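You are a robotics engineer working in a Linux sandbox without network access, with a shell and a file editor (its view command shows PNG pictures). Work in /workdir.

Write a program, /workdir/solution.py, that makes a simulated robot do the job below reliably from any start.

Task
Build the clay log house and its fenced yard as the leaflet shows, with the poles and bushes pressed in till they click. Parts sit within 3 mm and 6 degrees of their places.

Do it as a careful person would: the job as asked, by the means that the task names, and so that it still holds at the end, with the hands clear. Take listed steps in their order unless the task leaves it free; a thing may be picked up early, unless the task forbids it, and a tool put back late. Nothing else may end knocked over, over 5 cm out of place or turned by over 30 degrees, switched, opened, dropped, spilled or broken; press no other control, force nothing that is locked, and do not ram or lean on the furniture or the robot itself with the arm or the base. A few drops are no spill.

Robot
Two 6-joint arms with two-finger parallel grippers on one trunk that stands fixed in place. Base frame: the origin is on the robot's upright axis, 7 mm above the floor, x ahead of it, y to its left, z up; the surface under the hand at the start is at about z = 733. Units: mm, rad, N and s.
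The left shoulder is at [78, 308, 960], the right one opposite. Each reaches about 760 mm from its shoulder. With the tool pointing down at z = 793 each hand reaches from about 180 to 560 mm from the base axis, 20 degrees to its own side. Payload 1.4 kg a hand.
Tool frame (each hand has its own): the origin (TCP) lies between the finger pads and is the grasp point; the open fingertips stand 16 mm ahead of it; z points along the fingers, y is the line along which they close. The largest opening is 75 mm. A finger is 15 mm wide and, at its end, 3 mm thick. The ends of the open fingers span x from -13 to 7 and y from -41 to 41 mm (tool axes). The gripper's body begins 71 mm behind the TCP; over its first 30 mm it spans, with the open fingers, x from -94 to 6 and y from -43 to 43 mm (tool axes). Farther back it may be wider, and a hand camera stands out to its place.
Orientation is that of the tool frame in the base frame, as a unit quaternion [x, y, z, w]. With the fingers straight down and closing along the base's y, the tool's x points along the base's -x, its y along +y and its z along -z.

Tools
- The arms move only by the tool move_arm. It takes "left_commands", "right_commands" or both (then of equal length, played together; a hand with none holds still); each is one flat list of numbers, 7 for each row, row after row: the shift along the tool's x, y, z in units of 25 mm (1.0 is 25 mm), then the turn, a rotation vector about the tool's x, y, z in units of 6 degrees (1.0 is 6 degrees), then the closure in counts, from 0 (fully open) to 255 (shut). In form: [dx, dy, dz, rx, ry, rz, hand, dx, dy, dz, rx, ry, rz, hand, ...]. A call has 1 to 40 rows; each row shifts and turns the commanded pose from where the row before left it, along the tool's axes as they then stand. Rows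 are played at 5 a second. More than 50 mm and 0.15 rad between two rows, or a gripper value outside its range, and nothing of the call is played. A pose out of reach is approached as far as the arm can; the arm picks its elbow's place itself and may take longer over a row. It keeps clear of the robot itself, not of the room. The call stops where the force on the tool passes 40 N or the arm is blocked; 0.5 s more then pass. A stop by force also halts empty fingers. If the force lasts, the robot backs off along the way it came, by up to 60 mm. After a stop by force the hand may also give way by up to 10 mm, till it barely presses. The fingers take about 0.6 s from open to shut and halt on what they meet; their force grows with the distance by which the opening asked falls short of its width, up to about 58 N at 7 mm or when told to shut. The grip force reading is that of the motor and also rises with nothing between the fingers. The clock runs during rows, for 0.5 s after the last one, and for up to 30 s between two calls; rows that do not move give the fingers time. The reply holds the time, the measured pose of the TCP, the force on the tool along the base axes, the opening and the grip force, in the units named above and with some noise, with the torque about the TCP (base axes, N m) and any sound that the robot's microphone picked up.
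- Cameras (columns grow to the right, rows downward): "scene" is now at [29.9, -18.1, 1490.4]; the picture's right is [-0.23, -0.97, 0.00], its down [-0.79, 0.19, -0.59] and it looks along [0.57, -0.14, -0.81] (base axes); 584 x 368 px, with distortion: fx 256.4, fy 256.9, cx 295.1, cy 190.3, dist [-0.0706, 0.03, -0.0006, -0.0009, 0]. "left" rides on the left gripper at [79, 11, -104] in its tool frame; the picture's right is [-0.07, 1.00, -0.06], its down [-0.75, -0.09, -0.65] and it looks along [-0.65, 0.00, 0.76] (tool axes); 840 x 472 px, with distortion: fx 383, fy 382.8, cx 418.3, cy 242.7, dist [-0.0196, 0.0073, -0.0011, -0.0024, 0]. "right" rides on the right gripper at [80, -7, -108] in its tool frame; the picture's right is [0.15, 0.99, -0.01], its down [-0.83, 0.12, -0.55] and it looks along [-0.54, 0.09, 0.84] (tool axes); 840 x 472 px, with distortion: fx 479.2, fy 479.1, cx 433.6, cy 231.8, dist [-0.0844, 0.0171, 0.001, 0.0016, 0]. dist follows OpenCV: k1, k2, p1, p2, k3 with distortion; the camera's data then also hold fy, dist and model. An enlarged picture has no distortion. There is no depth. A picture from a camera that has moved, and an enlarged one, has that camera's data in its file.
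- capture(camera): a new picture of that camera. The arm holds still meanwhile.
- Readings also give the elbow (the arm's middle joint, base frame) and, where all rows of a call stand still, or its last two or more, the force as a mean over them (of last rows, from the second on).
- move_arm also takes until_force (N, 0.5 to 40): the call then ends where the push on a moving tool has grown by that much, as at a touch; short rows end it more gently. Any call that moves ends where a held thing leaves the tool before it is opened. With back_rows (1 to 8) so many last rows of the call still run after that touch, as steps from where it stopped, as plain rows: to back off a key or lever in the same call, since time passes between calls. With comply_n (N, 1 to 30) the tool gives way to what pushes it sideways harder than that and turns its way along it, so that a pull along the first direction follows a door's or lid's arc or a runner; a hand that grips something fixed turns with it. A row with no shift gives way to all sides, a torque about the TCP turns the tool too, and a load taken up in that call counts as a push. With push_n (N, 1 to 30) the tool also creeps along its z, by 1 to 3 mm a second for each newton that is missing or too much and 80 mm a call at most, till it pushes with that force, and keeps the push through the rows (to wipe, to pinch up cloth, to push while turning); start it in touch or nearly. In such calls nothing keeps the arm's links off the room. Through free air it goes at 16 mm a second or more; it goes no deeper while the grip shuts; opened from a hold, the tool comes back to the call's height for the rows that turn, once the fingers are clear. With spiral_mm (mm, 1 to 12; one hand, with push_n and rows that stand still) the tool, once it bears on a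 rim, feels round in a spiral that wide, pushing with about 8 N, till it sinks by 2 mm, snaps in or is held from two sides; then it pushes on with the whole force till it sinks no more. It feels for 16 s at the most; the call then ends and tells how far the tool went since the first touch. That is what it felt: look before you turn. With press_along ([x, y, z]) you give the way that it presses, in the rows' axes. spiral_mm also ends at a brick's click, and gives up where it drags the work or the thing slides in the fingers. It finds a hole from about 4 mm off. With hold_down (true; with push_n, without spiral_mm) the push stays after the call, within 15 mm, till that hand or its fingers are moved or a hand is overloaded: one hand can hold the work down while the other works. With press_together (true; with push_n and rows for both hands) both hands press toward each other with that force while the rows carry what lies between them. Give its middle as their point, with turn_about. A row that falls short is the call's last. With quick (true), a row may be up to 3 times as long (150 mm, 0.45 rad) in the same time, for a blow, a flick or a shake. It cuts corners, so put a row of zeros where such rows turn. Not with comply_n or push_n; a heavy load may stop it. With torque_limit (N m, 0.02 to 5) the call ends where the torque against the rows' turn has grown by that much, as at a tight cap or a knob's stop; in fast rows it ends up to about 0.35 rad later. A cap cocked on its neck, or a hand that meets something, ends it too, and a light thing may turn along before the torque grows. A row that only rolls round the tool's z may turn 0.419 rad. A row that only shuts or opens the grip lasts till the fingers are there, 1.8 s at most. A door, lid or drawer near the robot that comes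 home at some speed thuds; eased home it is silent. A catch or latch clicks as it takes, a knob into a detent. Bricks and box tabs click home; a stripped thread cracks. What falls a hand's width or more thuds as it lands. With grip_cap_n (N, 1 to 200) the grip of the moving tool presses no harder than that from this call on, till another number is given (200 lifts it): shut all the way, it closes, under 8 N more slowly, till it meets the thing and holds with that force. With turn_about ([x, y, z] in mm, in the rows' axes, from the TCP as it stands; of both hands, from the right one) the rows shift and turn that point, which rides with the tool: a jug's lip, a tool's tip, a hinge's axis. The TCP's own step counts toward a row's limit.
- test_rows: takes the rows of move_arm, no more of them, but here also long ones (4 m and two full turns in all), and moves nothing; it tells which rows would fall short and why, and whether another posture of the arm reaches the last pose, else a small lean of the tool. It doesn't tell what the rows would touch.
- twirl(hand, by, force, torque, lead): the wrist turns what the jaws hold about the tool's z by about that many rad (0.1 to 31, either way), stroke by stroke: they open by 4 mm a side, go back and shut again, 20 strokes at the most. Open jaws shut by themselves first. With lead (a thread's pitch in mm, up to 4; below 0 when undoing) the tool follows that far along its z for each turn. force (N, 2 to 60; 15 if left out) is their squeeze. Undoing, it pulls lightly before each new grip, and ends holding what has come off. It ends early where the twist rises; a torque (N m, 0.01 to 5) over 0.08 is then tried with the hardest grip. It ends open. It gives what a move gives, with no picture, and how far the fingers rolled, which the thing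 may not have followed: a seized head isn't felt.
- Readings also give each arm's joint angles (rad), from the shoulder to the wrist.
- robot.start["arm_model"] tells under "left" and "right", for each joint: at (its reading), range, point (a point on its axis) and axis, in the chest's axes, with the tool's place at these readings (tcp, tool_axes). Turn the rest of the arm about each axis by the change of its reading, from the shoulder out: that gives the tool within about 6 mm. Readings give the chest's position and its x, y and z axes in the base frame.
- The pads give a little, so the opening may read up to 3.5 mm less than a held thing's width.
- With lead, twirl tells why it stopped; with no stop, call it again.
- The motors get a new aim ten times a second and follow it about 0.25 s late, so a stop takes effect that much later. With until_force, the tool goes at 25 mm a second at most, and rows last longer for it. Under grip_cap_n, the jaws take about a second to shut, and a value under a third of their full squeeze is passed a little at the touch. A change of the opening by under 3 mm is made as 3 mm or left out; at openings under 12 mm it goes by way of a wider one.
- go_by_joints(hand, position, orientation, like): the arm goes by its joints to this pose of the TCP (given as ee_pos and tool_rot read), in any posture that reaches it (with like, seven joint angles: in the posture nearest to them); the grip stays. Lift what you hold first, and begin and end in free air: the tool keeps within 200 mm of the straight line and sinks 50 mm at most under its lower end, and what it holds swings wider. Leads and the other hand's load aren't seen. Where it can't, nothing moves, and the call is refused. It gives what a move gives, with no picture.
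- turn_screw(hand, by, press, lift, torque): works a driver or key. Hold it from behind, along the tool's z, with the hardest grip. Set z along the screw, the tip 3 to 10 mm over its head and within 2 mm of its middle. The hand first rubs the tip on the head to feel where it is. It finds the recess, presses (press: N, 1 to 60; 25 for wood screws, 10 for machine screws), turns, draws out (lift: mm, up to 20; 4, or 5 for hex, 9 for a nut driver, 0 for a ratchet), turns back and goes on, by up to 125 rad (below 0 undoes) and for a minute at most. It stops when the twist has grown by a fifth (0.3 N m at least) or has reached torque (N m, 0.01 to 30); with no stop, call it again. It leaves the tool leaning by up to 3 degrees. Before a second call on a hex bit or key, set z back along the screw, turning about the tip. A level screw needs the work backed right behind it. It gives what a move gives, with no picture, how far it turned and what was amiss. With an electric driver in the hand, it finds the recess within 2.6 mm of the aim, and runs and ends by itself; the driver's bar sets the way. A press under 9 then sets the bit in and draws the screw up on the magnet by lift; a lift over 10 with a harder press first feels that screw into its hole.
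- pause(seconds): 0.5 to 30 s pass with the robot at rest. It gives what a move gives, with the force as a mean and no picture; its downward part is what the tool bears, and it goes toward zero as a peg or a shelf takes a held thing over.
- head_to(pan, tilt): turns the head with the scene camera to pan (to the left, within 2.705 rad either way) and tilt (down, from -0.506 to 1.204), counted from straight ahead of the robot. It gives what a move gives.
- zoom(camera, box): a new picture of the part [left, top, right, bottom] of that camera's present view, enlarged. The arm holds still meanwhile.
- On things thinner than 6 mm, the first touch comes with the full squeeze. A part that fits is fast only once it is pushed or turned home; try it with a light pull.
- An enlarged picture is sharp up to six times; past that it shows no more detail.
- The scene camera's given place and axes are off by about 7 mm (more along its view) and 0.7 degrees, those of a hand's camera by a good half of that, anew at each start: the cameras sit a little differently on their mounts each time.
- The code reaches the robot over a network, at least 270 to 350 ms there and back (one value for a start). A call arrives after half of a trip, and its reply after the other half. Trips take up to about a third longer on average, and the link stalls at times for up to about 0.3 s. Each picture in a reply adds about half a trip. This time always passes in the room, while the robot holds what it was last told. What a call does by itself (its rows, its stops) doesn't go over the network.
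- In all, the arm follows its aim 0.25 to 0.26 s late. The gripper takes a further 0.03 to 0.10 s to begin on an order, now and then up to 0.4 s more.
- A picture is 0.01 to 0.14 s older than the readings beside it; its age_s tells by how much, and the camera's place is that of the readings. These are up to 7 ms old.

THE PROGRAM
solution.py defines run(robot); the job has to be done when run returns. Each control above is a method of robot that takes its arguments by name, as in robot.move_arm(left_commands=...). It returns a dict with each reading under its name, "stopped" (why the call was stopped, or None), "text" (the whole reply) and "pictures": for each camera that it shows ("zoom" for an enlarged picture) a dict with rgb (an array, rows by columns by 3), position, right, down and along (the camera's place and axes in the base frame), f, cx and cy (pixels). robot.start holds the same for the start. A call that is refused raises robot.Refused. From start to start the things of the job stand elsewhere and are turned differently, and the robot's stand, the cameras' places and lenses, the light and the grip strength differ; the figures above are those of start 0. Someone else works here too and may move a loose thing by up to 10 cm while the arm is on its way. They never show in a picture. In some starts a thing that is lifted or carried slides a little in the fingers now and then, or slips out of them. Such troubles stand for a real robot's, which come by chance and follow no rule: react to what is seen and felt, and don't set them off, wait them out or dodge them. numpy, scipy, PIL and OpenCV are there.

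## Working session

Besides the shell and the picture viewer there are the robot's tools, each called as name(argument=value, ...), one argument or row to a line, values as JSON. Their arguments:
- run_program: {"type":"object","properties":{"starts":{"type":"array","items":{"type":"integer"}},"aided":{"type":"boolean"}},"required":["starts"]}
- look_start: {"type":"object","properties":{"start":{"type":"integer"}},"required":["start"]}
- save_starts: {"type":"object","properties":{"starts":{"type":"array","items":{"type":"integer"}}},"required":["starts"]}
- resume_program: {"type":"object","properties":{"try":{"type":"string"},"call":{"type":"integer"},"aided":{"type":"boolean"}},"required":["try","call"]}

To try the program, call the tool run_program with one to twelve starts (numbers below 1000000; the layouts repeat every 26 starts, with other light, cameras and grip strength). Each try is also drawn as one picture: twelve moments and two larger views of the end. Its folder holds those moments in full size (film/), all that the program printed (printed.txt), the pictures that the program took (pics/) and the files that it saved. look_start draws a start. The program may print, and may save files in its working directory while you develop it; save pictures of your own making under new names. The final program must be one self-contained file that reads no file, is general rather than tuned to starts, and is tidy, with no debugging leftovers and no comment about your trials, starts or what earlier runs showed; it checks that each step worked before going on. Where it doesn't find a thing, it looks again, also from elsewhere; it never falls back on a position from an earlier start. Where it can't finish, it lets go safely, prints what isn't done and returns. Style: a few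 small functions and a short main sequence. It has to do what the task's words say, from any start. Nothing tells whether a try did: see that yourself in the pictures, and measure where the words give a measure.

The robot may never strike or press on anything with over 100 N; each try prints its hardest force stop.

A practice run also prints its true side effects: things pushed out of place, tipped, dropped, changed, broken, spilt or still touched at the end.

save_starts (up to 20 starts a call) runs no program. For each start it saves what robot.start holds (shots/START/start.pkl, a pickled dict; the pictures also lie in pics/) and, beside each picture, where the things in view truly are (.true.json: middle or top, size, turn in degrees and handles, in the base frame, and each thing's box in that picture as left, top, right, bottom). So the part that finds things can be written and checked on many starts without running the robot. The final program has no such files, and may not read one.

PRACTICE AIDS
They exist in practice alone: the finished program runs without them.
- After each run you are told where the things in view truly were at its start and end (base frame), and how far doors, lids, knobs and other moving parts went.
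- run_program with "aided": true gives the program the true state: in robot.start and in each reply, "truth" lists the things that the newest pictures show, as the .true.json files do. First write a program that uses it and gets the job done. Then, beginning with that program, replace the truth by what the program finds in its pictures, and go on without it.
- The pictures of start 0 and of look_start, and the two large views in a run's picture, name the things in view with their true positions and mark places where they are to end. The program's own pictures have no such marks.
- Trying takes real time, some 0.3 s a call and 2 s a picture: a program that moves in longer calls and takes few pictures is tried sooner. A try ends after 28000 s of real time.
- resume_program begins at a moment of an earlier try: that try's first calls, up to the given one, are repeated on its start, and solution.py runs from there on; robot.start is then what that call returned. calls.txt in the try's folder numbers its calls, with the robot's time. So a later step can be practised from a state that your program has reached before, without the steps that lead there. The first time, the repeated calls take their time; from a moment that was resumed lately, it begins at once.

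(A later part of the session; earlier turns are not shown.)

```bash
cd /workdir && ls && wc -l src/*.py && cat mk.sh && ls dev tools && cat dev/dbg.py
```

```text
dev
mk.sh
pics
runs
shots
solution.py
src
start0
tools
v
    85 src/a_geometry.py
   181 src/b_parts.py
   250 src/c_views.py
   162 src/d_outlines.py
   285 src/e_arm.py
   287 src/f_survey.py
   396 src/g_plans.py
   316 src/h_hands.py
   138 src/i_fitting.py
   186 src/j_boards.py
   204 src/k_main.py
  2490 total
#!/bin/bash
# mk.sh [run call]
cd /workdir; cat src/*.py ${MAIN:-} dev/dbg.py > solution.py
if [ -n "$1" ]; then echo "RESUME=('$1',$2)" >> solution.py; else echo "RESUME=None" >> solution.py; fi
python3 -c "compile(open('solution.py').read(),'s','exec')"
dev:
an5.py
an6.py
an7.py
base.py
bushv.pkl
cal.pkl
cal0.py
ck.py
dbg.py
drops.off
drops.txt
e1.py
e10.py
e2.py
e3.py
e4.py
e5.py
e6.py
e7.py
e8.py
e9.py
env.py
hearts.pkl
kin.py
m1.py
m2.py
m3.py
m4.py
mock.py
reg0.py
roofv.pkl
roses.npy
sc0.pkl
sc1.pkl
sc10.pkl
sc11.pkl
sc12.pkl
sc13.pkl
sc14.pkl
sc15.pkl
sc16.pkl
sc17.pkl
sc18.pkl
sc19.pkl
sc2.pkl
sc3.pkl
sc4.pkl
sc5.pkl
sc6.pkl
sc7.pkl
sc8.pkl
sc9.pkl
sight.pkl
surv.pkl
t1.py
t10.py
t11.py
t12.py
t13.py
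t14.py
t15.py
t16.py
t17.py
t18.py
t19.py
t2.py
t20.py
t21.py
t22.py
t23.py
t3.py
t30.py
t31.py
t32.py
t33.py
t34.py
t35.py
t36.py
t37.py
t4.py
t40.py
t41.py
t42.py
t43.py
t44.py
t45.py
t46.py
t47.py
t48.py
t49.py
t5.py
t50.py
t51.py
t52.py
t53.py
t54.py
t55.py
t56.py
t57.py
t58.py
t59.py
t6.py
t60.py
t61.py
t62.py
t63.py
t64.py
t65.py
t7.py
t8.py
t9.py
v0.py
v1.py
v2.py

tools:
all.sh
d.sh
ed.py
geo.py
mont.py
o.py
oc.py
probes.py
scores.py
tr.sh
truth.py

# ---- development hooks
import pickle, time, traceback
np.set_printoptions(precision=2, suppress=True, linewidth=200)
LOG=[]; REPLIES=[]
def P(*a):
    print(*a,file=open('dbg.txt','a'))
class Spy:
    def __init__(s,robot): s.r=robot; s.start=robot.start; s.Refused=robot.Refused; s.n=0; s.t=0
    def __getattr__(s,name):
        def call(**kw):
            r=getattr(s.r,name)(**kw); s.n+=1; s.t=r.get('time_s',s.t)
            REPLIES.append((name,kw,{k:({c:{a:b for a,b in p.items() if a!='rgb'} for c,p in v.items()} if k=='pictures' else v) for k,v in r.items()}))
            return r
        return call
_ls=least_squares
def least_squares(f,x,**kw):
    r=_ls(f,x,**kw)
    if len(x)==34 and kw['loss']=='cauchy': P('cal',r.x,'res',np.sort(abs(f(r.x)))[-4:])
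    return r
_run=run
def run(robot):
    global SPY
    SPY=Spy(robot); t0=time.time()
    try: _run(SPY)
    finally:
        pickle.dump(dict(start=dict(SPY.start),replies=REPLIES,log=LOG),open('log.pkl','wb')); print('real s',round(time.time()-t0),'cpu',round(time.process_time()))
import os
NPIC=[0]
def SOUND(r): return [l for l in r['text'].split('\n') if 'heard' in l]
def DBG(tag,*a):
    if a and isinstance(a[0],list) and a[0] and isinstance(a[0][0],View):
        views,thing=a[:2]; a=(thing.kind,)+a[2:]; NPIC[0]+=1; ims=[]
        for v in views:
            im=np.ascontiguousarray(v.rgb[...,::-1]); im[cv2.morphologyEx(v.cover,cv2.MORPH_GRADIENT,np.ones((2,2)))>0]=(255,0,255)
            for p in v.project(outline(v,thing.kind,thing.pose,3/v.scale(thing.pose[:3,3]))[0]).round().astype(int):
                if 0<=p[1]<im.shape[0] and 0<=p[0]<im.shape[1]: im[p[1],p[0]]=(255,255,0)
            ims.append(im)
        cv2.imwrite(f'o{NPIC[0]:03d}.jpg',np.hstack(ims),[cv2.IMWRITE_JPEG_QUALITY,93])
        pickle.dump(([dict(rgb=v.rgb,lens=v.lens,pose=v.pose,cover=v.cover) for v in views],thing.__dict__),open(f'o{NPIC[0]:03d}.pkl','wb')); tag+=f' #{NPIC[0]}'
    P(f'[{SPY.n} {SPY.t:.0f}s]',tag,*[np.round(x,1) if isinstance(x,np.ndarray) else round(x,2) if isinstance(x,float) else x for x in a])
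class _Pk(pickle.Pickler):
    def persistent_id(s,o):
        if isinstance(o,Spy): return 'robot'
        if isinstance(o,type) and globals().get(o.__name__) is o and o.__module__==Spy.__module__: return o.__name__
class _Un(pickle.Unpickler):
    def persistent_load(s,k): return SPY if k=='robot' else globals()[k]
T0=time.time(); LIMIT=9000
def CKPT(*state):
    state[0].plan.__dict__.pop('colours',0)
    _Pk(open(f'ck{SPY.n}.pkl','wb')).dump(state); P('ckpt',SPY.n)
    if time.time()-T0>LIMIT: raise SystemError('time limit')
def RESTORE(robot):
    SPY.n=RESUME[1]; SPY.start=pickle.load(open(f'/workdir/runs/{RESUME[0]}/log.pkl','rb'))['start']; st=_Un(open(f'/workdir/runs/{RESUME[0]}/ck{RESUME[1]}.pkl','rb')).load()
    if len(st[0].fixtures)==3: st[0].fixtures.insert(2,Thing('neck',np.eye(4)))
    st[0].hands=st[1]; st[0].setbacks=0; st[1][0].clicks=st[1][1].clicks=0; st[0].__dict__.setdefault('latest',None); st[0].__dict__.setdefault('phantoms',[])
    return st
KINDS={'log gable':'gable','plank door':'door','ridge beam':'beam','corner pole':'pole','rose bush':'bush'}
STATE={}
def TRUE(thing):
    """truth minus estimate, in the part's axes"""
    sc=STATE.get('scene'); lawn=part=None
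    pts=np.vstack(pieces_of(thing.kind,np.eye(4))); c=apply(thing.pose,(pts.max(0)+pts.min(0))/2)
    for n,kw,r in REPLIES[::-1]:
        lawn=next((t for t in r.get('truth') or [] if 'lawn' in t['name']),None)
        if lawn: break
    if not lawn or not sc: return ''
    W=sc.lawn.pose@inv(shift(*np.array(lawn['centre'])-[0,0,21])@turn('z',lawn['yaw']))
    o=[(apply(W,t['centre'])-c,t) for t in REPLIES[-1][2].get('truth') or [] if KINDS.get(t['name'],t['name'])==thing.kind]
    if not o: return ''
    d,t=min(o,key=lambda e:norm(e[0])); yaw=(t['yaw']+heading(W[:,0])-heading(thing.pose[:,0])+45)%90-45
    return f"true{np.round(d@thing.pose[:3,:3],1)} yaw {yaw:.0f} tilt {t['tilt']}/{np.degrees(np.arccos(min(1,thing.pose[2,2]))):.0f}"
def LOCATED(views,part,spread,floor,found,score,options):
    DBG('located',views,found,score,untwist(inv(part.pose)@found.pose),' '.join(f'{s:.2f}' for s,_ in options),TRUE(found))
    pickle.dump((part.pose,spread,floor),open(f'g{NPIC[0]:03d}.pkl','wb'))
def TROUBLE(t):
    DBG('TROUBLE',repr(t),' < '.join(f.name for f in traceback.extract_tb(t.__traceback__)[:0:-1]),'|',REPLIES[-1][2]['text'][:300].replace('\n',' / ') if REPLIES and REPLIES[-1][2].get('stopped') else '')
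def SURVEYED(sc):
    STATE['scene']=sc; v=sc.plan; im=np.ascontiguousarray(v.rgb[...,::-1])
    for t in sc.parts+sc.racks:
        for p in v.project(outline(v,t.kind,t.pose,2.5)[0]).round().astype(int):
            if 0<=p[1]<im.shape[0] and 0<=p[0]<im.shape[1]: im[p[1],p[0]]=(255,255,0)
    cv2.imwrite(f's{SPY.n}.jpg',im); DBG('surveyed; missing',sc.missing,'wall',untwist(sc.fixtures[-1].pose)[[1,5]])
    pickle.dump(dict(plan=dict(rgb=v.rgb,lens=v.lens,pose=v.pose),lawn=sc.lawn.pose,built=sc.built),open(f's{SPY.n}.pkl','wb'))
TRIES=8
def SOUGHT(hand,views,part,fallen,score,found):
    sc=hand.scene; f=found or fallen
    DBG('sought',[hand.screened(v,f,part) for v in views],f,score,untwist(f.pose),TRUE(f))
    pickle.dump(dict(part=part.pose,fallen=fallen.pose,things=[t.__dict__ if t is not sc.lawn else dict(kind='lawn',pose=t.pose) for t in sc.things if t is not part]),open(f'k{NPIC[0]:03d}.pkl','wb'))
_LOC=LOCATED
def LOCATED(*a):
    if not any(f.name=='seek' for f in traceback.extract_stack()): _LOC(*a)
# deliberate drops
DROPS=os.path.exists('/workdir/dev/drops.txt') and dict(l.strip().split(':') for l in open('/workdir/dev/drops.txt') if ':' in l) or {}
_ins=Fitting.insert
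def _dropping(self):
    h=self.hand; sc=h.scene; done=sc.__dict__.setdefault('dropped',[])
    if self.kind in DROPS and self.kind not in done:
        done.append(self.kind); rs=np.random.RandomState(int(abs(h.pose[0,3])*100)); lo,hi=map(float,DROPS[self.kind].split())
        goal=h.holding(shift(z=ENTRIES[self.kind][0]+30)@self.seat); f=rs.uniform(lo,hi); mid=nudged(h.pose,f*difference(goal,h.pose)); mid[2,3]=max(mid[2,3],sc.height+110)
        while h.room(h.inverse(mid),Obstacles(sc.things),h.other.bulk())<15 and mid[2,3]<1000: mid[2,3]+=10
        h.travel(mid) if hi else h.slide(shift(z=-12)@h.pose); h.opening=h.width+10; h.play([h.aim]); h.opening=0; h.play([h.aim]); DBG('DROPPED',self.kind,f,mid[:3,3])
        raise Trouble('the held thing left the tool')
    return _ins(self)
Fitting.insert=_dropping
```

```bash
cd /workdir && cat src/g_plans.py
```

```text
# ---------------------------------------------------------------- keeping clear

FACETS = unit(np.array([(x, y, z) for x, y, z in product((-3, 0, 3), (-3, 0, 3), (-4, 0, 4))
                        if 0 < np.count_nonzero((x, y, z)) < 3], float))


@lru_cache(None)
def extents(kind):
    return (np.vstack(pieces_of(kind, np.eye(4))) @ FACETS.T).max(0)


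@lru_cache(None)
def hand_balls(opening):
    """Middles and radii of balls that fill the fingers, the gripper's body and the camera."""
    balls = [(-44, 0, -140, 45), (*CAMERA, 30), (35, 0, -125, 25), *product((-62, -26), (-32, 32), [-100], [36])]
    for z, side in product((14.5, 11, 7, 2, -4, -11, -19, -28, -38, -50), (-1, 1)):
        radius, back = np.interp(z, (-60, 16), (12.5, 1.5)), np.interp(z, (-60, -32, 16), (-94, -50, -6))
        balls += [(x, side * (opening / 2 + radius), z, radius) for x in np.linspace(back + radius, 7 - radius, 5)]
    return np.array(balls)


def arm_balls(arm, angles, *openings):
    balls, links = np.vstack([hand_balls(round(opening)) for opening in openings]), arm.links(angles)
    limbs = np.linspace(links[:-1], links[1:], 5)[1:].reshape(-1, 3)
    return np.vstack([np.c_[apply(arm.forward(angles), balls[:, :3]), balls[:, 3]], np.insert(limbs, 3, 45, 1)])


def hand_pieces(tool, width):
    """The fingers and the gripper's body, for hiding in pictures."""
    finger = np.vstack([block((back, 7), (0, thick), (z,)) for back, thick, z in ((-7, 3, 16), (-50, 17, -32))])
    root = np.vstack([finger[4:], block((-94, 7), (0, 28), (-60, -75))])
    jaws = [(piece + (0, width / 2 + 0.5, 0)) * (1, side, 1) for piece in (finger, root) for side in (-1, 1)]
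    return [apply(tool, piece) for piece in (*jaws, block((-94, 6), (-45, 45), (-71, -110)))]


def cut_off(piece, heights):
    """What of a convex piece lies over a plane, given its corners' heights over that."""
    over, under = heights > 0, heights <= 0
    shares = heights[over, None] / (heights[over, None] - heights[under])
    return np.vstack([piece[over], *piece[over, None] + shares[..., None] * (piece[under] - piece[over, None])])


def screens(thing, others, eye):
    """What of the other things may stand between a thing and an eye."""
    corners, eye, found = np.vstack(pieces_of(thing.kind, np.eye(4))), apply(inv(thing.pose), eye), []
    for piece, axis in product(all_pieces(others), np.vstack([np.eye(3), -np.eye(3)])):
        level = (corners @ axis).max()
        heights = apply(inv(thing.pose), piece) @ axis - level
        if eye @ axis > level and heights.max() > 0:
            found.append(cut_off(piece, heights))
    return found


def gap_between(balls, others):
    return (norm(balls[:, None, :3] - others[:, :3], axis=2) - balls[:, 3:] - others[:, 3]).min(1)


class Obstacles:
    """Things, each wrapped in a few planes; they may be taken to give by some mm."""

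    def __init__(self, things, left_out=None, give=0):
        self.planes = np.array([np.c_[FACETS, give - extents(thing.kind)] @ inv(thing.pose)
                                for thing in things if thing is not left_out])

    def gaps(self, points):
        return (self.planes @ np.insert(points, 3, 1, 1).T).max(1).min(0)

    def clearance(self, balls):
        """The least gap to any ball; the large ones have to keep farther off."""
        return (self.gaps(balls[:, :3]) - 1.25 * balls[:, 3]).min()

    def bear(self, part):
        """Whether a part touches something without being sunk in it."""
        return bool(self.gaps(np.vstack(part.pieces)).min() < 7 and (self.gaps(part.points + (0, 0, 4)) < -1).mean() < 0.3)


# ---------------------------------------------------------------- choosing grips

GRIPS = {  # thickness, height of the fingertips, and their places along the part
    'lower side wall': (11, 18, (0, -15, 15)), 'window wall': (11, 10, (0, -15, 15)), 'gable': (11, 38, (0, -14, 14)),
    'plain end wall': (11, 19, (0, -20, 20)), 'doorway wall': (11, 19, (-21, 21)), 'door': (6, 11, (0,)),
    'short fence': (6.4, 9, (0,)), 'long fence': (6.4, 6, (-11, 11)), 'pole': (12, 36, (0,)), 'dowel': (4, 22, (0,)),
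    'beam': (10, 1.5, (0, -10, 10)), 'roof half': (12, 49.5, (0, -10, 10)), 'bush': (22, 12, (0,))}
ALONG, UPWARD = turn('z', 90), turn('x', 90)
PINCHES = {  # more places for the fingers, to lift a part that has fallen over and to pass it on; they close along y
    'lower side wall': [(spot @ UPWARD, 36) for spot in pair(17, 0, 18)],
    'window wall': [(spot @ UPWARD, 27) for spot in pair(17, 0, 13.5)],
    **dict.fromkeys(('plain end wall', 'doorway wall'), [(spot @ UPWARD, 36) for spot in pair(24, 0, 18)]),
    'gable': [(shift(z=31) @ UPWARD, 62), *((spot, 11) for spot in pair(28, 0, 18))],
    'door': [(shift(z=-3) @ ALONG, 20), (shift(z=19) @ ALONG, 20), (shift(z=9) @ UPWARD, 34)],
    'short fence': [(shift(z=12) @ ALONG, 47), *((spot @ UPWARD, 39) for spot in pair(19, 0, 11.5))],
    'long fence': [(spot @ UPWARD, width) for x, z, width in ((36, 11.5, 39), (12, 15.5, 24)) for spot in pair(x, 0, z)],
    'pole': [(shift(z=z), 12) for z in (9, 26)],
    'beam': [(spot, 10) for spot in pair(28, 0, 5)],
    'roof half': [(spot, width) for side in (-1, 1) for middle in [shift(0, side * 36, 21) @ turn('x', -side * 37)]
                  for spot, width in ((middle @ ALONG, 50), (middle @ UPWARD, 5))],
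    'bush': [(BALL_MIDDLE @ turn('z', yaw), 22) for yaw in range(0, 180, 30)]}
ROUND, CLICKING, LYING = ('pole', 'bush', 'dowel'), ('pole', 'bush'), ('beam', 'roof half', 'bush')
PITCHES = (-30, -20, -10, 0, 10, 20, 30, 38, 46, 53)
DOOR_PITCHES = (10, 13, 16)  # at which the fingers fit between the dowels


class Grip:
    """The tool's pose in a part's frame, the width that it holds, and how much less sure it is than the best."""

    def __init__(self, pose, width, cost, spare=16):
        self.pose, self.width, self.opening, self.cost = pose, width, min(width + spare, 75), cost

    @cached_property
    def narrow(self):
        """The same with the fingers opened less, for tight places."""
        return Grip(self.pose, self.width, self.cost + 5, 6)

    @cached_property
    def headroom(self):
        """How far the fingertips stay above the part's foot."""
        return apply(self.pose, block((-6, 7), (-self.width / 2 - 3, self.width / 2 + 3), [16]))[:, 2].min()


def fingers_at(spot, yaw, pitch, beyond=0):
    """The tool's pose when it comes from above at this yaw and pitch, with the fingertips so far beyond a spot."""
    return spot @ turn('z', yaw) @ turn('y', -pitch) @ DOWN @ shift(z=beyond - 16)


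def backed(tool, distance):
    """The pose from which the fingers come to this one: from above if they slide in that way, or else from behind."""
    return shift(z=distance) @ tool if abs(tool[2, 1]) < 0.2 and tool[2, 2] < -0.5 else tool @ shift(z=-distance)


Hold = namedtuple('Hold', 'cost arm grip part pose')  # an arm with a grip on a part that is in this pose


@lru_cache(None)
def grips_for(kind):
    width, height, offsets = GRIPS[kind]
    if kind == 'bush':
        return [Grip(fingers_at(inv(ball_lying()) @ shift(z=height), yaw, pitch, 3.8) @ shift(x=-1.8), width, 0)
                for yaw in range(0, 360, 15) for pitch in PITCHES]
    grips = [Grip(fingers_at(turn('z', yaw) @ shift(offset, 0, height + abs(pitch) / 12), 0, pitch), width, rank)
             for yaw in range(0, 360, 30 if kind in ROUND else 180)
             for pitch in (DOOR_PITCHES if kind == 'door' else PITCHES) for rank, offset in enumerate(offsets)]
    if kind == 'roof half':
        grips += [Grip(fingers_at(shift(0, y, 42 - 0.75 * abs(y)), yaw, pitch), 50, 8 + abs(y) / 10)
                  for y, yaw, pitch in product((-30, 0, 30), (-90, 90), PITCHES)]
    return grips


@lru_cache(None)
def any_grips(kind):
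    """The grips and the pinches, wide and narrow."""
    pinches = [Grip(fingers_at(spot, yaw, pitch, 4.5 - 2.5 * abs(np.sin(np.radians(2 * pitch)))), width, 1)
               for (spot, width), yaw, pitch in product(PINCHES[kind], (0, 180), range(-180, 180, 15))]
    body = np.insert(marks(kind), 3, 2.5, 1)
    grips = grips_for(kind) + [grip for grip in pinches if gap_between(body, finger_balls(grip)).min() > 0]
    return grips + [grip.narrow for grip in grips]


@lru_cache(None)
def finger_balls(grip):
    """The room that a hand takes up on its way to a grip."""
    balls = hand_balls(round(grip.opening))
    return np.vstack([np.c_[apply(grip.pose @ shift(z=-back), balls[:, :3]), balls[:, 3]] for back in (0, 40)])


def turns_of(kind, pose):
    """The poses that come to the same as this one."""
    return [pose @ turn('z', yaw) for yaw in range(0, 360, 30 if kind in ROUND else 360 if kind == 'roof half' else 180)]


def from_above(tool, leaning=22):
    return tool[2, 2] < -0.5 and abs(tool[2, 1]) < np.sin(np.radians(leaning))


def awkwardness(arm, kind, pose, grip, obstacles, leaning=22):
    """How hard it is to come down to a grip on a part in this pose; infinite where it cannot be done."""
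    tool = pose @ grip.pose
    poses, (pitch, lean) = [tool, backed(tool, 50)], np.degrees(np.arcsin(-tool[2, :2].clip(-1, 1)))
    slack = arm.slack(tool) if from_above(tool, leaning) else -1
    cramped = 0
    if kind in CLICKING and np.isclose(pose[2, 2], 1):  # the command for a firm push lies nearer to the trunk
        slack, cramped = min(slack, apply(tool, CAMERA)[0] - 255), max(0, 5 - grip.headroom)
    if slack < 0 or cramped > 2 or arm.slack(poses[1]) < 0:
        return np.inf
    there, before = (arm.inverse(pose) for pose in poses)
    balls = np.vstack([arm_balls(arm, there, grip.width, grip.opening), arm_balls(arm, before, grip.opening)])
    clearance = obstacles.clearance(balls + (0, 0, 4, 0))
    if clearance < 1:
        return np.inf
    return max(0, 25 - slack) / 5 + max(0, 5 - clearance) + cramped + ((pitch - 8) / 25) ** 2 + abs(lean) / 5


def cheapest_first(options):
    return sorted((option for option in options if option[0] < np.inf), key=lambda option: option[0])


def all_holds(arms, part, grips=grips_for):
    """Every arm with every grip; after repeated setbacks their costs are varied, so that others get their turn."""
    setbacks = max(0, arms[0].scene.setbacks - 1)
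    lots = np.random.default_rng(setbacks)
    return [Hold(grip.cost + setbacks * lots.random(), arm, grip, part, part.pose) for arm in arms for grip in grips(part.kind)]


def carried(holds, poses, obstacles, leaning=22):
    """Those of the holds that also work with the part in one of these poses, the easiest first."""
    found = []
    for hold in holds:
        costs = [awkwardness(hold.arm, hold.part.kind, pose, hold.grip, obstacles, leaning) for pose in poses]
        found.append(hold._replace(cost=hold.cost + min(costs), pose=poses[np.argmin(costs)]))
    return cheapest_first(found)


def takings(arms, things, part, grips=grips_for, give=0):
    """The holds by which a part can be lifted from where it is; a lying one only seems to be sunk in the ground."""
    obstacles, lowest = Obstacles(things, part, give), min(np.vstack(part.pieces), key=lambda point: point[2])
    sunk = np.clip(arms[0].scene.support(lowest) - lowest[2], 0, 7) * (part.pose[2, 2] < 0.5)
    if obstacles.gaps(np.vstack([part.points + (0, 0, height) for height in (16, 30, 45)])).min() < -3:
        return []
    return carried(all_holds(arms, part, grips), [shift(z=sunk) @ part.pose], obstacles, 22 if part.kind in ROUND else 50)


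def moves(arms, things, parts, targets):
    """The ways to take one of the parts to one of the targets, the easiest first."""
    return cheapest_first(chain(*(carried(takings(arms, things, part), targets, Obstacles(things, part))
                                  for part in parts)))


MEETINGS = np.array([shift(x, y, 970) @ turn('z', yaw) @ turn('x', roll)
                     for roll, x, y, yaw in product((0, -35, 35), (430, 340), (0, -130, 130), range(0, 360, 15))])


@lru_cache(None)
def meeting_slacks(arm, grip):
    return np.array([min(arm.slack(tool), arm.slack(backed(tool, 50)), 40) if tool[2, 2] < 0.3 and tool[0, 2] > -0.5 else 0
                     for tool in MEETINGS @ grip.pose])


def meeting(holds, obstacles):
    """A pose of the part in which two hands can have these holds on it at once, or None."""
    def apart(balls):
        return gap_between(*(some * (1, 1, 1, 1.2) for some in balls)).min() > 3

    if apart(finger_balls(hold.grip) for hold in holds):
        slacks = np.minimum(*(meeting_slacks(hold.arm, hold.grip) for hold in holds))
        for _, pose in best_first(zip(slacks[slacks > 15], MEETINGS[slacks > 15]))[:9:4]:
            balls = [np.vstack([arm_balls(arm, arm.inverse(backed(pose @ grip.pose, back)), opening)
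                                for back, opening in ((0, grip.opening), (25, grip.opening), (50, 75))])
                     for _, arm, grip, *_ in holds]
            if apart(balls) and obstacles.clearance(np.vstack(balls)) > 10:
                return pose
    return None


def passings(holds, onward, obstacles):
    """Ways to pass a part from one of the holds to an onward one, the easiest first; that one has the meeting's pose."""
    for hold, other in sorted(product(holds, onward), key=lambda two: two[0].cost + two[1].cost):
        giving = hold._replace(grip=hold.grip.narrow)
        if hold.arm is not other.arm and (pose := meeting((giving, other), obstacles)) is not None:
            yield hold, other._replace(pose=pose)


def way_across(arms, holds, seats, obstacles):
    """The first passing from hand to hand on a way from one of the holds to a seat, or None. A bush is too small."""
    if not holds or holds[0].part.kind == 'bush':
        return None
    onward = carried(all_holds(arms, holds[0].part), seats, obstacles)
    for passing in passings(holds, onward, obstacles):
        return passing
    between = [hold for hold in all_holds(arms, holds[0].part, any_grips) if hold.grip.cost < 5 and onward]
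    return next((two for two in passings(holds[:12], between, obstacles) if any(passings(two[1:], onward, obstacles))), None)


# ---------------------------------------------------------------- choosing places

def footprint(things, ways=((0, 0),), margin=0):
    """The ground that things cover at these shifts and between them."""
    corners = np.vstack(all_pieces(things))[:, :2].astype(np.float32)
    offsets = np.array(ways)[:, None] + margin * FACETS[:, :2]
    return cv2.convexHull((cv2.convexHull(corners) + offsets.reshape(-1, 2)).reshape(-1, 2).astype(np.float32))


def overlap(ground, other):
    return cv2.intersectConvexConvex(ground, other)[0] > 150


def resting_places(scene, part, lanes, attitude=None):
    """Poses, each with a cost, in which a part lies free on the table or the yard rack, outside these lanes."""
    def corners(ground):
        return scene.plan.project(np.insert(ground[:, 0], 2, scene.height, 1)).round().astype(np.int32)

    free, found = (scene.table > scene.paper).astype(np.uint8), []
    others = [other for other in [scene.lawn, scene.racks[0], *scene.parts] if other is not part]
    for ground in [*lanes, *(footprint([other]) for other in others)]:
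        cv2.fillConvexPoly(free, corners(ground), 0)
    cv2.polylines(free, [corners(footprint(scene.racks[1:]))], True, 0, 3)
    room = cv2.distanceTransform(free, cv2.DIST_L2, 3)
    spots = np.array(list(product(range(240, 600, 15), range(-600, 601, 15), [scene.height])))
    if attitude is None:
        attitude = ball_lying() if part.kind == 'bush' else np.eye(4)
    for yaw in range(0, 360, 30):
        rest = turn('z', yaw) @ attitude
        rooms = sample(room, scene.plan.project(spots[:, None] + apply(rest, marks(part.kind)) * (1, 1, 0))).min(1)
        costs = (45 - rooms).clip(0) / 8 + norm(spots - part.pose[:3, 3], axis=1) / 150
        found += [(cost, shift(*spot[:2], scene.support(spot)) @ rest) for cost, spot in zip(costs[rooms > 12], spots[rooms > 12])]
    return cheapest_first(found)


def way_to_rest(holds, places, obstacles, onward=None):
    """The easiest way to lay a part down at one of the places, or None; from there one of the onward holds has to work."""
    best, holds = [], [hold for hold in holds if places and from_above(places[0][1] @ hold.grip.pose)]
    for cost, pose in places:
        if best and cost + holds[0].cost > best[0].cost - 3:
            break
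        near = [[hold for hold in group if 170 < norm((pose[:3, 3] - hold.arm.shoulder)[:2]) < 520][:40]
                for group in (holds, onward or [])]
        there = carried(near[0], [pose], obstacles)[:1] if near[1] or not onward else []
        further = carried(near[1], [pose], obstacles) if there and onward else []
        if there and (further or not onward):
            cost += further[0].cost - onward[0].cost if onward else 0
            best = cheapest_first([*best, there[0]._replace(cost=there[0].cost + cost)])
    return best[0] if best else None


def overreach(arm, kind, pose, ways):
    """By how many mm a part is too far off for an arm, roughly, at each of these shifts."""
    sight = pose[:2, 3] + ways - arm.shoulder[:2]
    lengthwise = 0.7 if kind in ROUND else (unit(sight) @ pose[:2, 0]) ** 2
    return norm(sight, axis=1) - 480 - 75 * lengthwise


def nearer(arms, thing):
    return min(arms, key=lambda arm: norm(thing.pose[:3, 3] - arm.shoulder))


def handy(scene, arm, kind, poses, others, limit):
    """Whether an arm holds a part with ease in one of these poses."""
    obstacles = Obstacles(scene.fixtures + others)
    return any(grip.cost + awkwardness(arm, kind, pose, grip, obstacles) < limit * 15 / scene.margin
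               for grip in grips_for(kind) for pose in poses)


def lawn_ways(scene, arms):
    """Shifts of the lawn, the best first, each with its cost: the arms should reach the places of their parts."""
    ways = np.vstack([(0, 0), list(product(range(310, 450, 10), range(-140, 180, 10))) - scene.lawn.pose[:2, 3]])
    excess, house, fine = [np.full(len(ways), -scene.margin)], scene.house, True
    for kind, place in list(chain(*STEPS))[len(scene.built):]:
        pose = scene.lawn.pose @ place
        source = next((part for part in scene.parts if part.kind == kind == 'bush'), scene.racks[kind not in WALLS])
        excess += [overreach(nearer(arms, source), kind, pose, ways), 255 - pose[0, 3] - ways[:, 0]]
        fine = fine and handy(scene, nearer(arms, source), kind, turns_of(kind, pose), house, 1.5)
        house.append(Thing(kind, pose))
    return rated_ways(ways, np.max(excess, 0) + scene.margin, fine)


def rack_ways(scene, arms, rack):
    """Shifts of a rack, the best first, each with its cost: its parts should come within reach."""
    ways, arm, parts = np.array(list(product(range(-200, 41, 10), range(-120, 121, 10)))), nearer(arms, rack), scene.riders(rack)
    points = apply(rack.pose @ shift(z=-RACK_TOP), marks('wall rack')) + np.insert(ways, 2, 0, 1)[:, None]
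    overhang = (sample(1 - scene.table, scene.plan.project(points), 1) + (points[..., 0] < 215)).sum(1)
    swept = np.array([scene.paper_in(footprint([rack], [(0, 0), way])) for way in ways])
    ways = ways[(overhang <= overhang[~ways.any(1)]) & (swept < swept.min() + 800)]
    excess = [overreach(arm, part.kind, part.pose, ways) + scene.margin - 30 for part in parts]
    fine = all(handy(scene, arm, part.kind, [part.pose], [rack], 4) for part in parts)
    return rated_ways(ways, 2 * np.max([np.zeros(len(ways)), *excess], 0), fine)


def rated_ways(ways, excess, fine):
    """A board that is fine where it lies may stay at no cost; very short ways are left out."""
    lengths = norm(ways, axis=1)
    costs = np.where(lengths > 0, excess + lengths / 20 + 8, excess * (not fine))
    return sorted((cost, tuple(way)) for cost, way in zip(costs, ways) if not 0 < norm(way) < 20)


def arrangement(scene, arms):
    """The shifts that bring the lawn and the racks within reach, in an order in which they do not meet."""
    def swept(board, *ways):
        return cv2.convexHull(np.vstack([grounds[board] + np.float32(way) for way in ways]))

    lawn, best, least = scene.lawn, [], np.inf
    grounds = {board: footprint([board]) for board in (lawn, *scene.racks)}
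    options = {rack: rack_ways(scene, arms, rack) for rack in scene.racks}
    for total, way in lawn_ways(scene, arms):
        if total >= least:
            break
        moves = [(lawn, way)]
        for rack in scene.racks:
            for (cost, own), first in product(options[rack], (False, True)):
                beyond = own + 15 * unit(np.array(own))
                if not (any(way) and overlap(swept(lawn, 15 * unit(np.array(way)), way), swept(rack, own if first else (0, 0)))
                        or any(own) and overlap(swept(rack, beyond - own, beyond), swept(lawn, (0, 0) if first else way))):
                    moves.insert(0 if first else len(moves), (rack, own))
                    total += cost
                    break
        if len(moves) == 3 and total < least:
            best, least = moves, total
    return [(board, np.array(way)) for board, way in best if any(way)]
```

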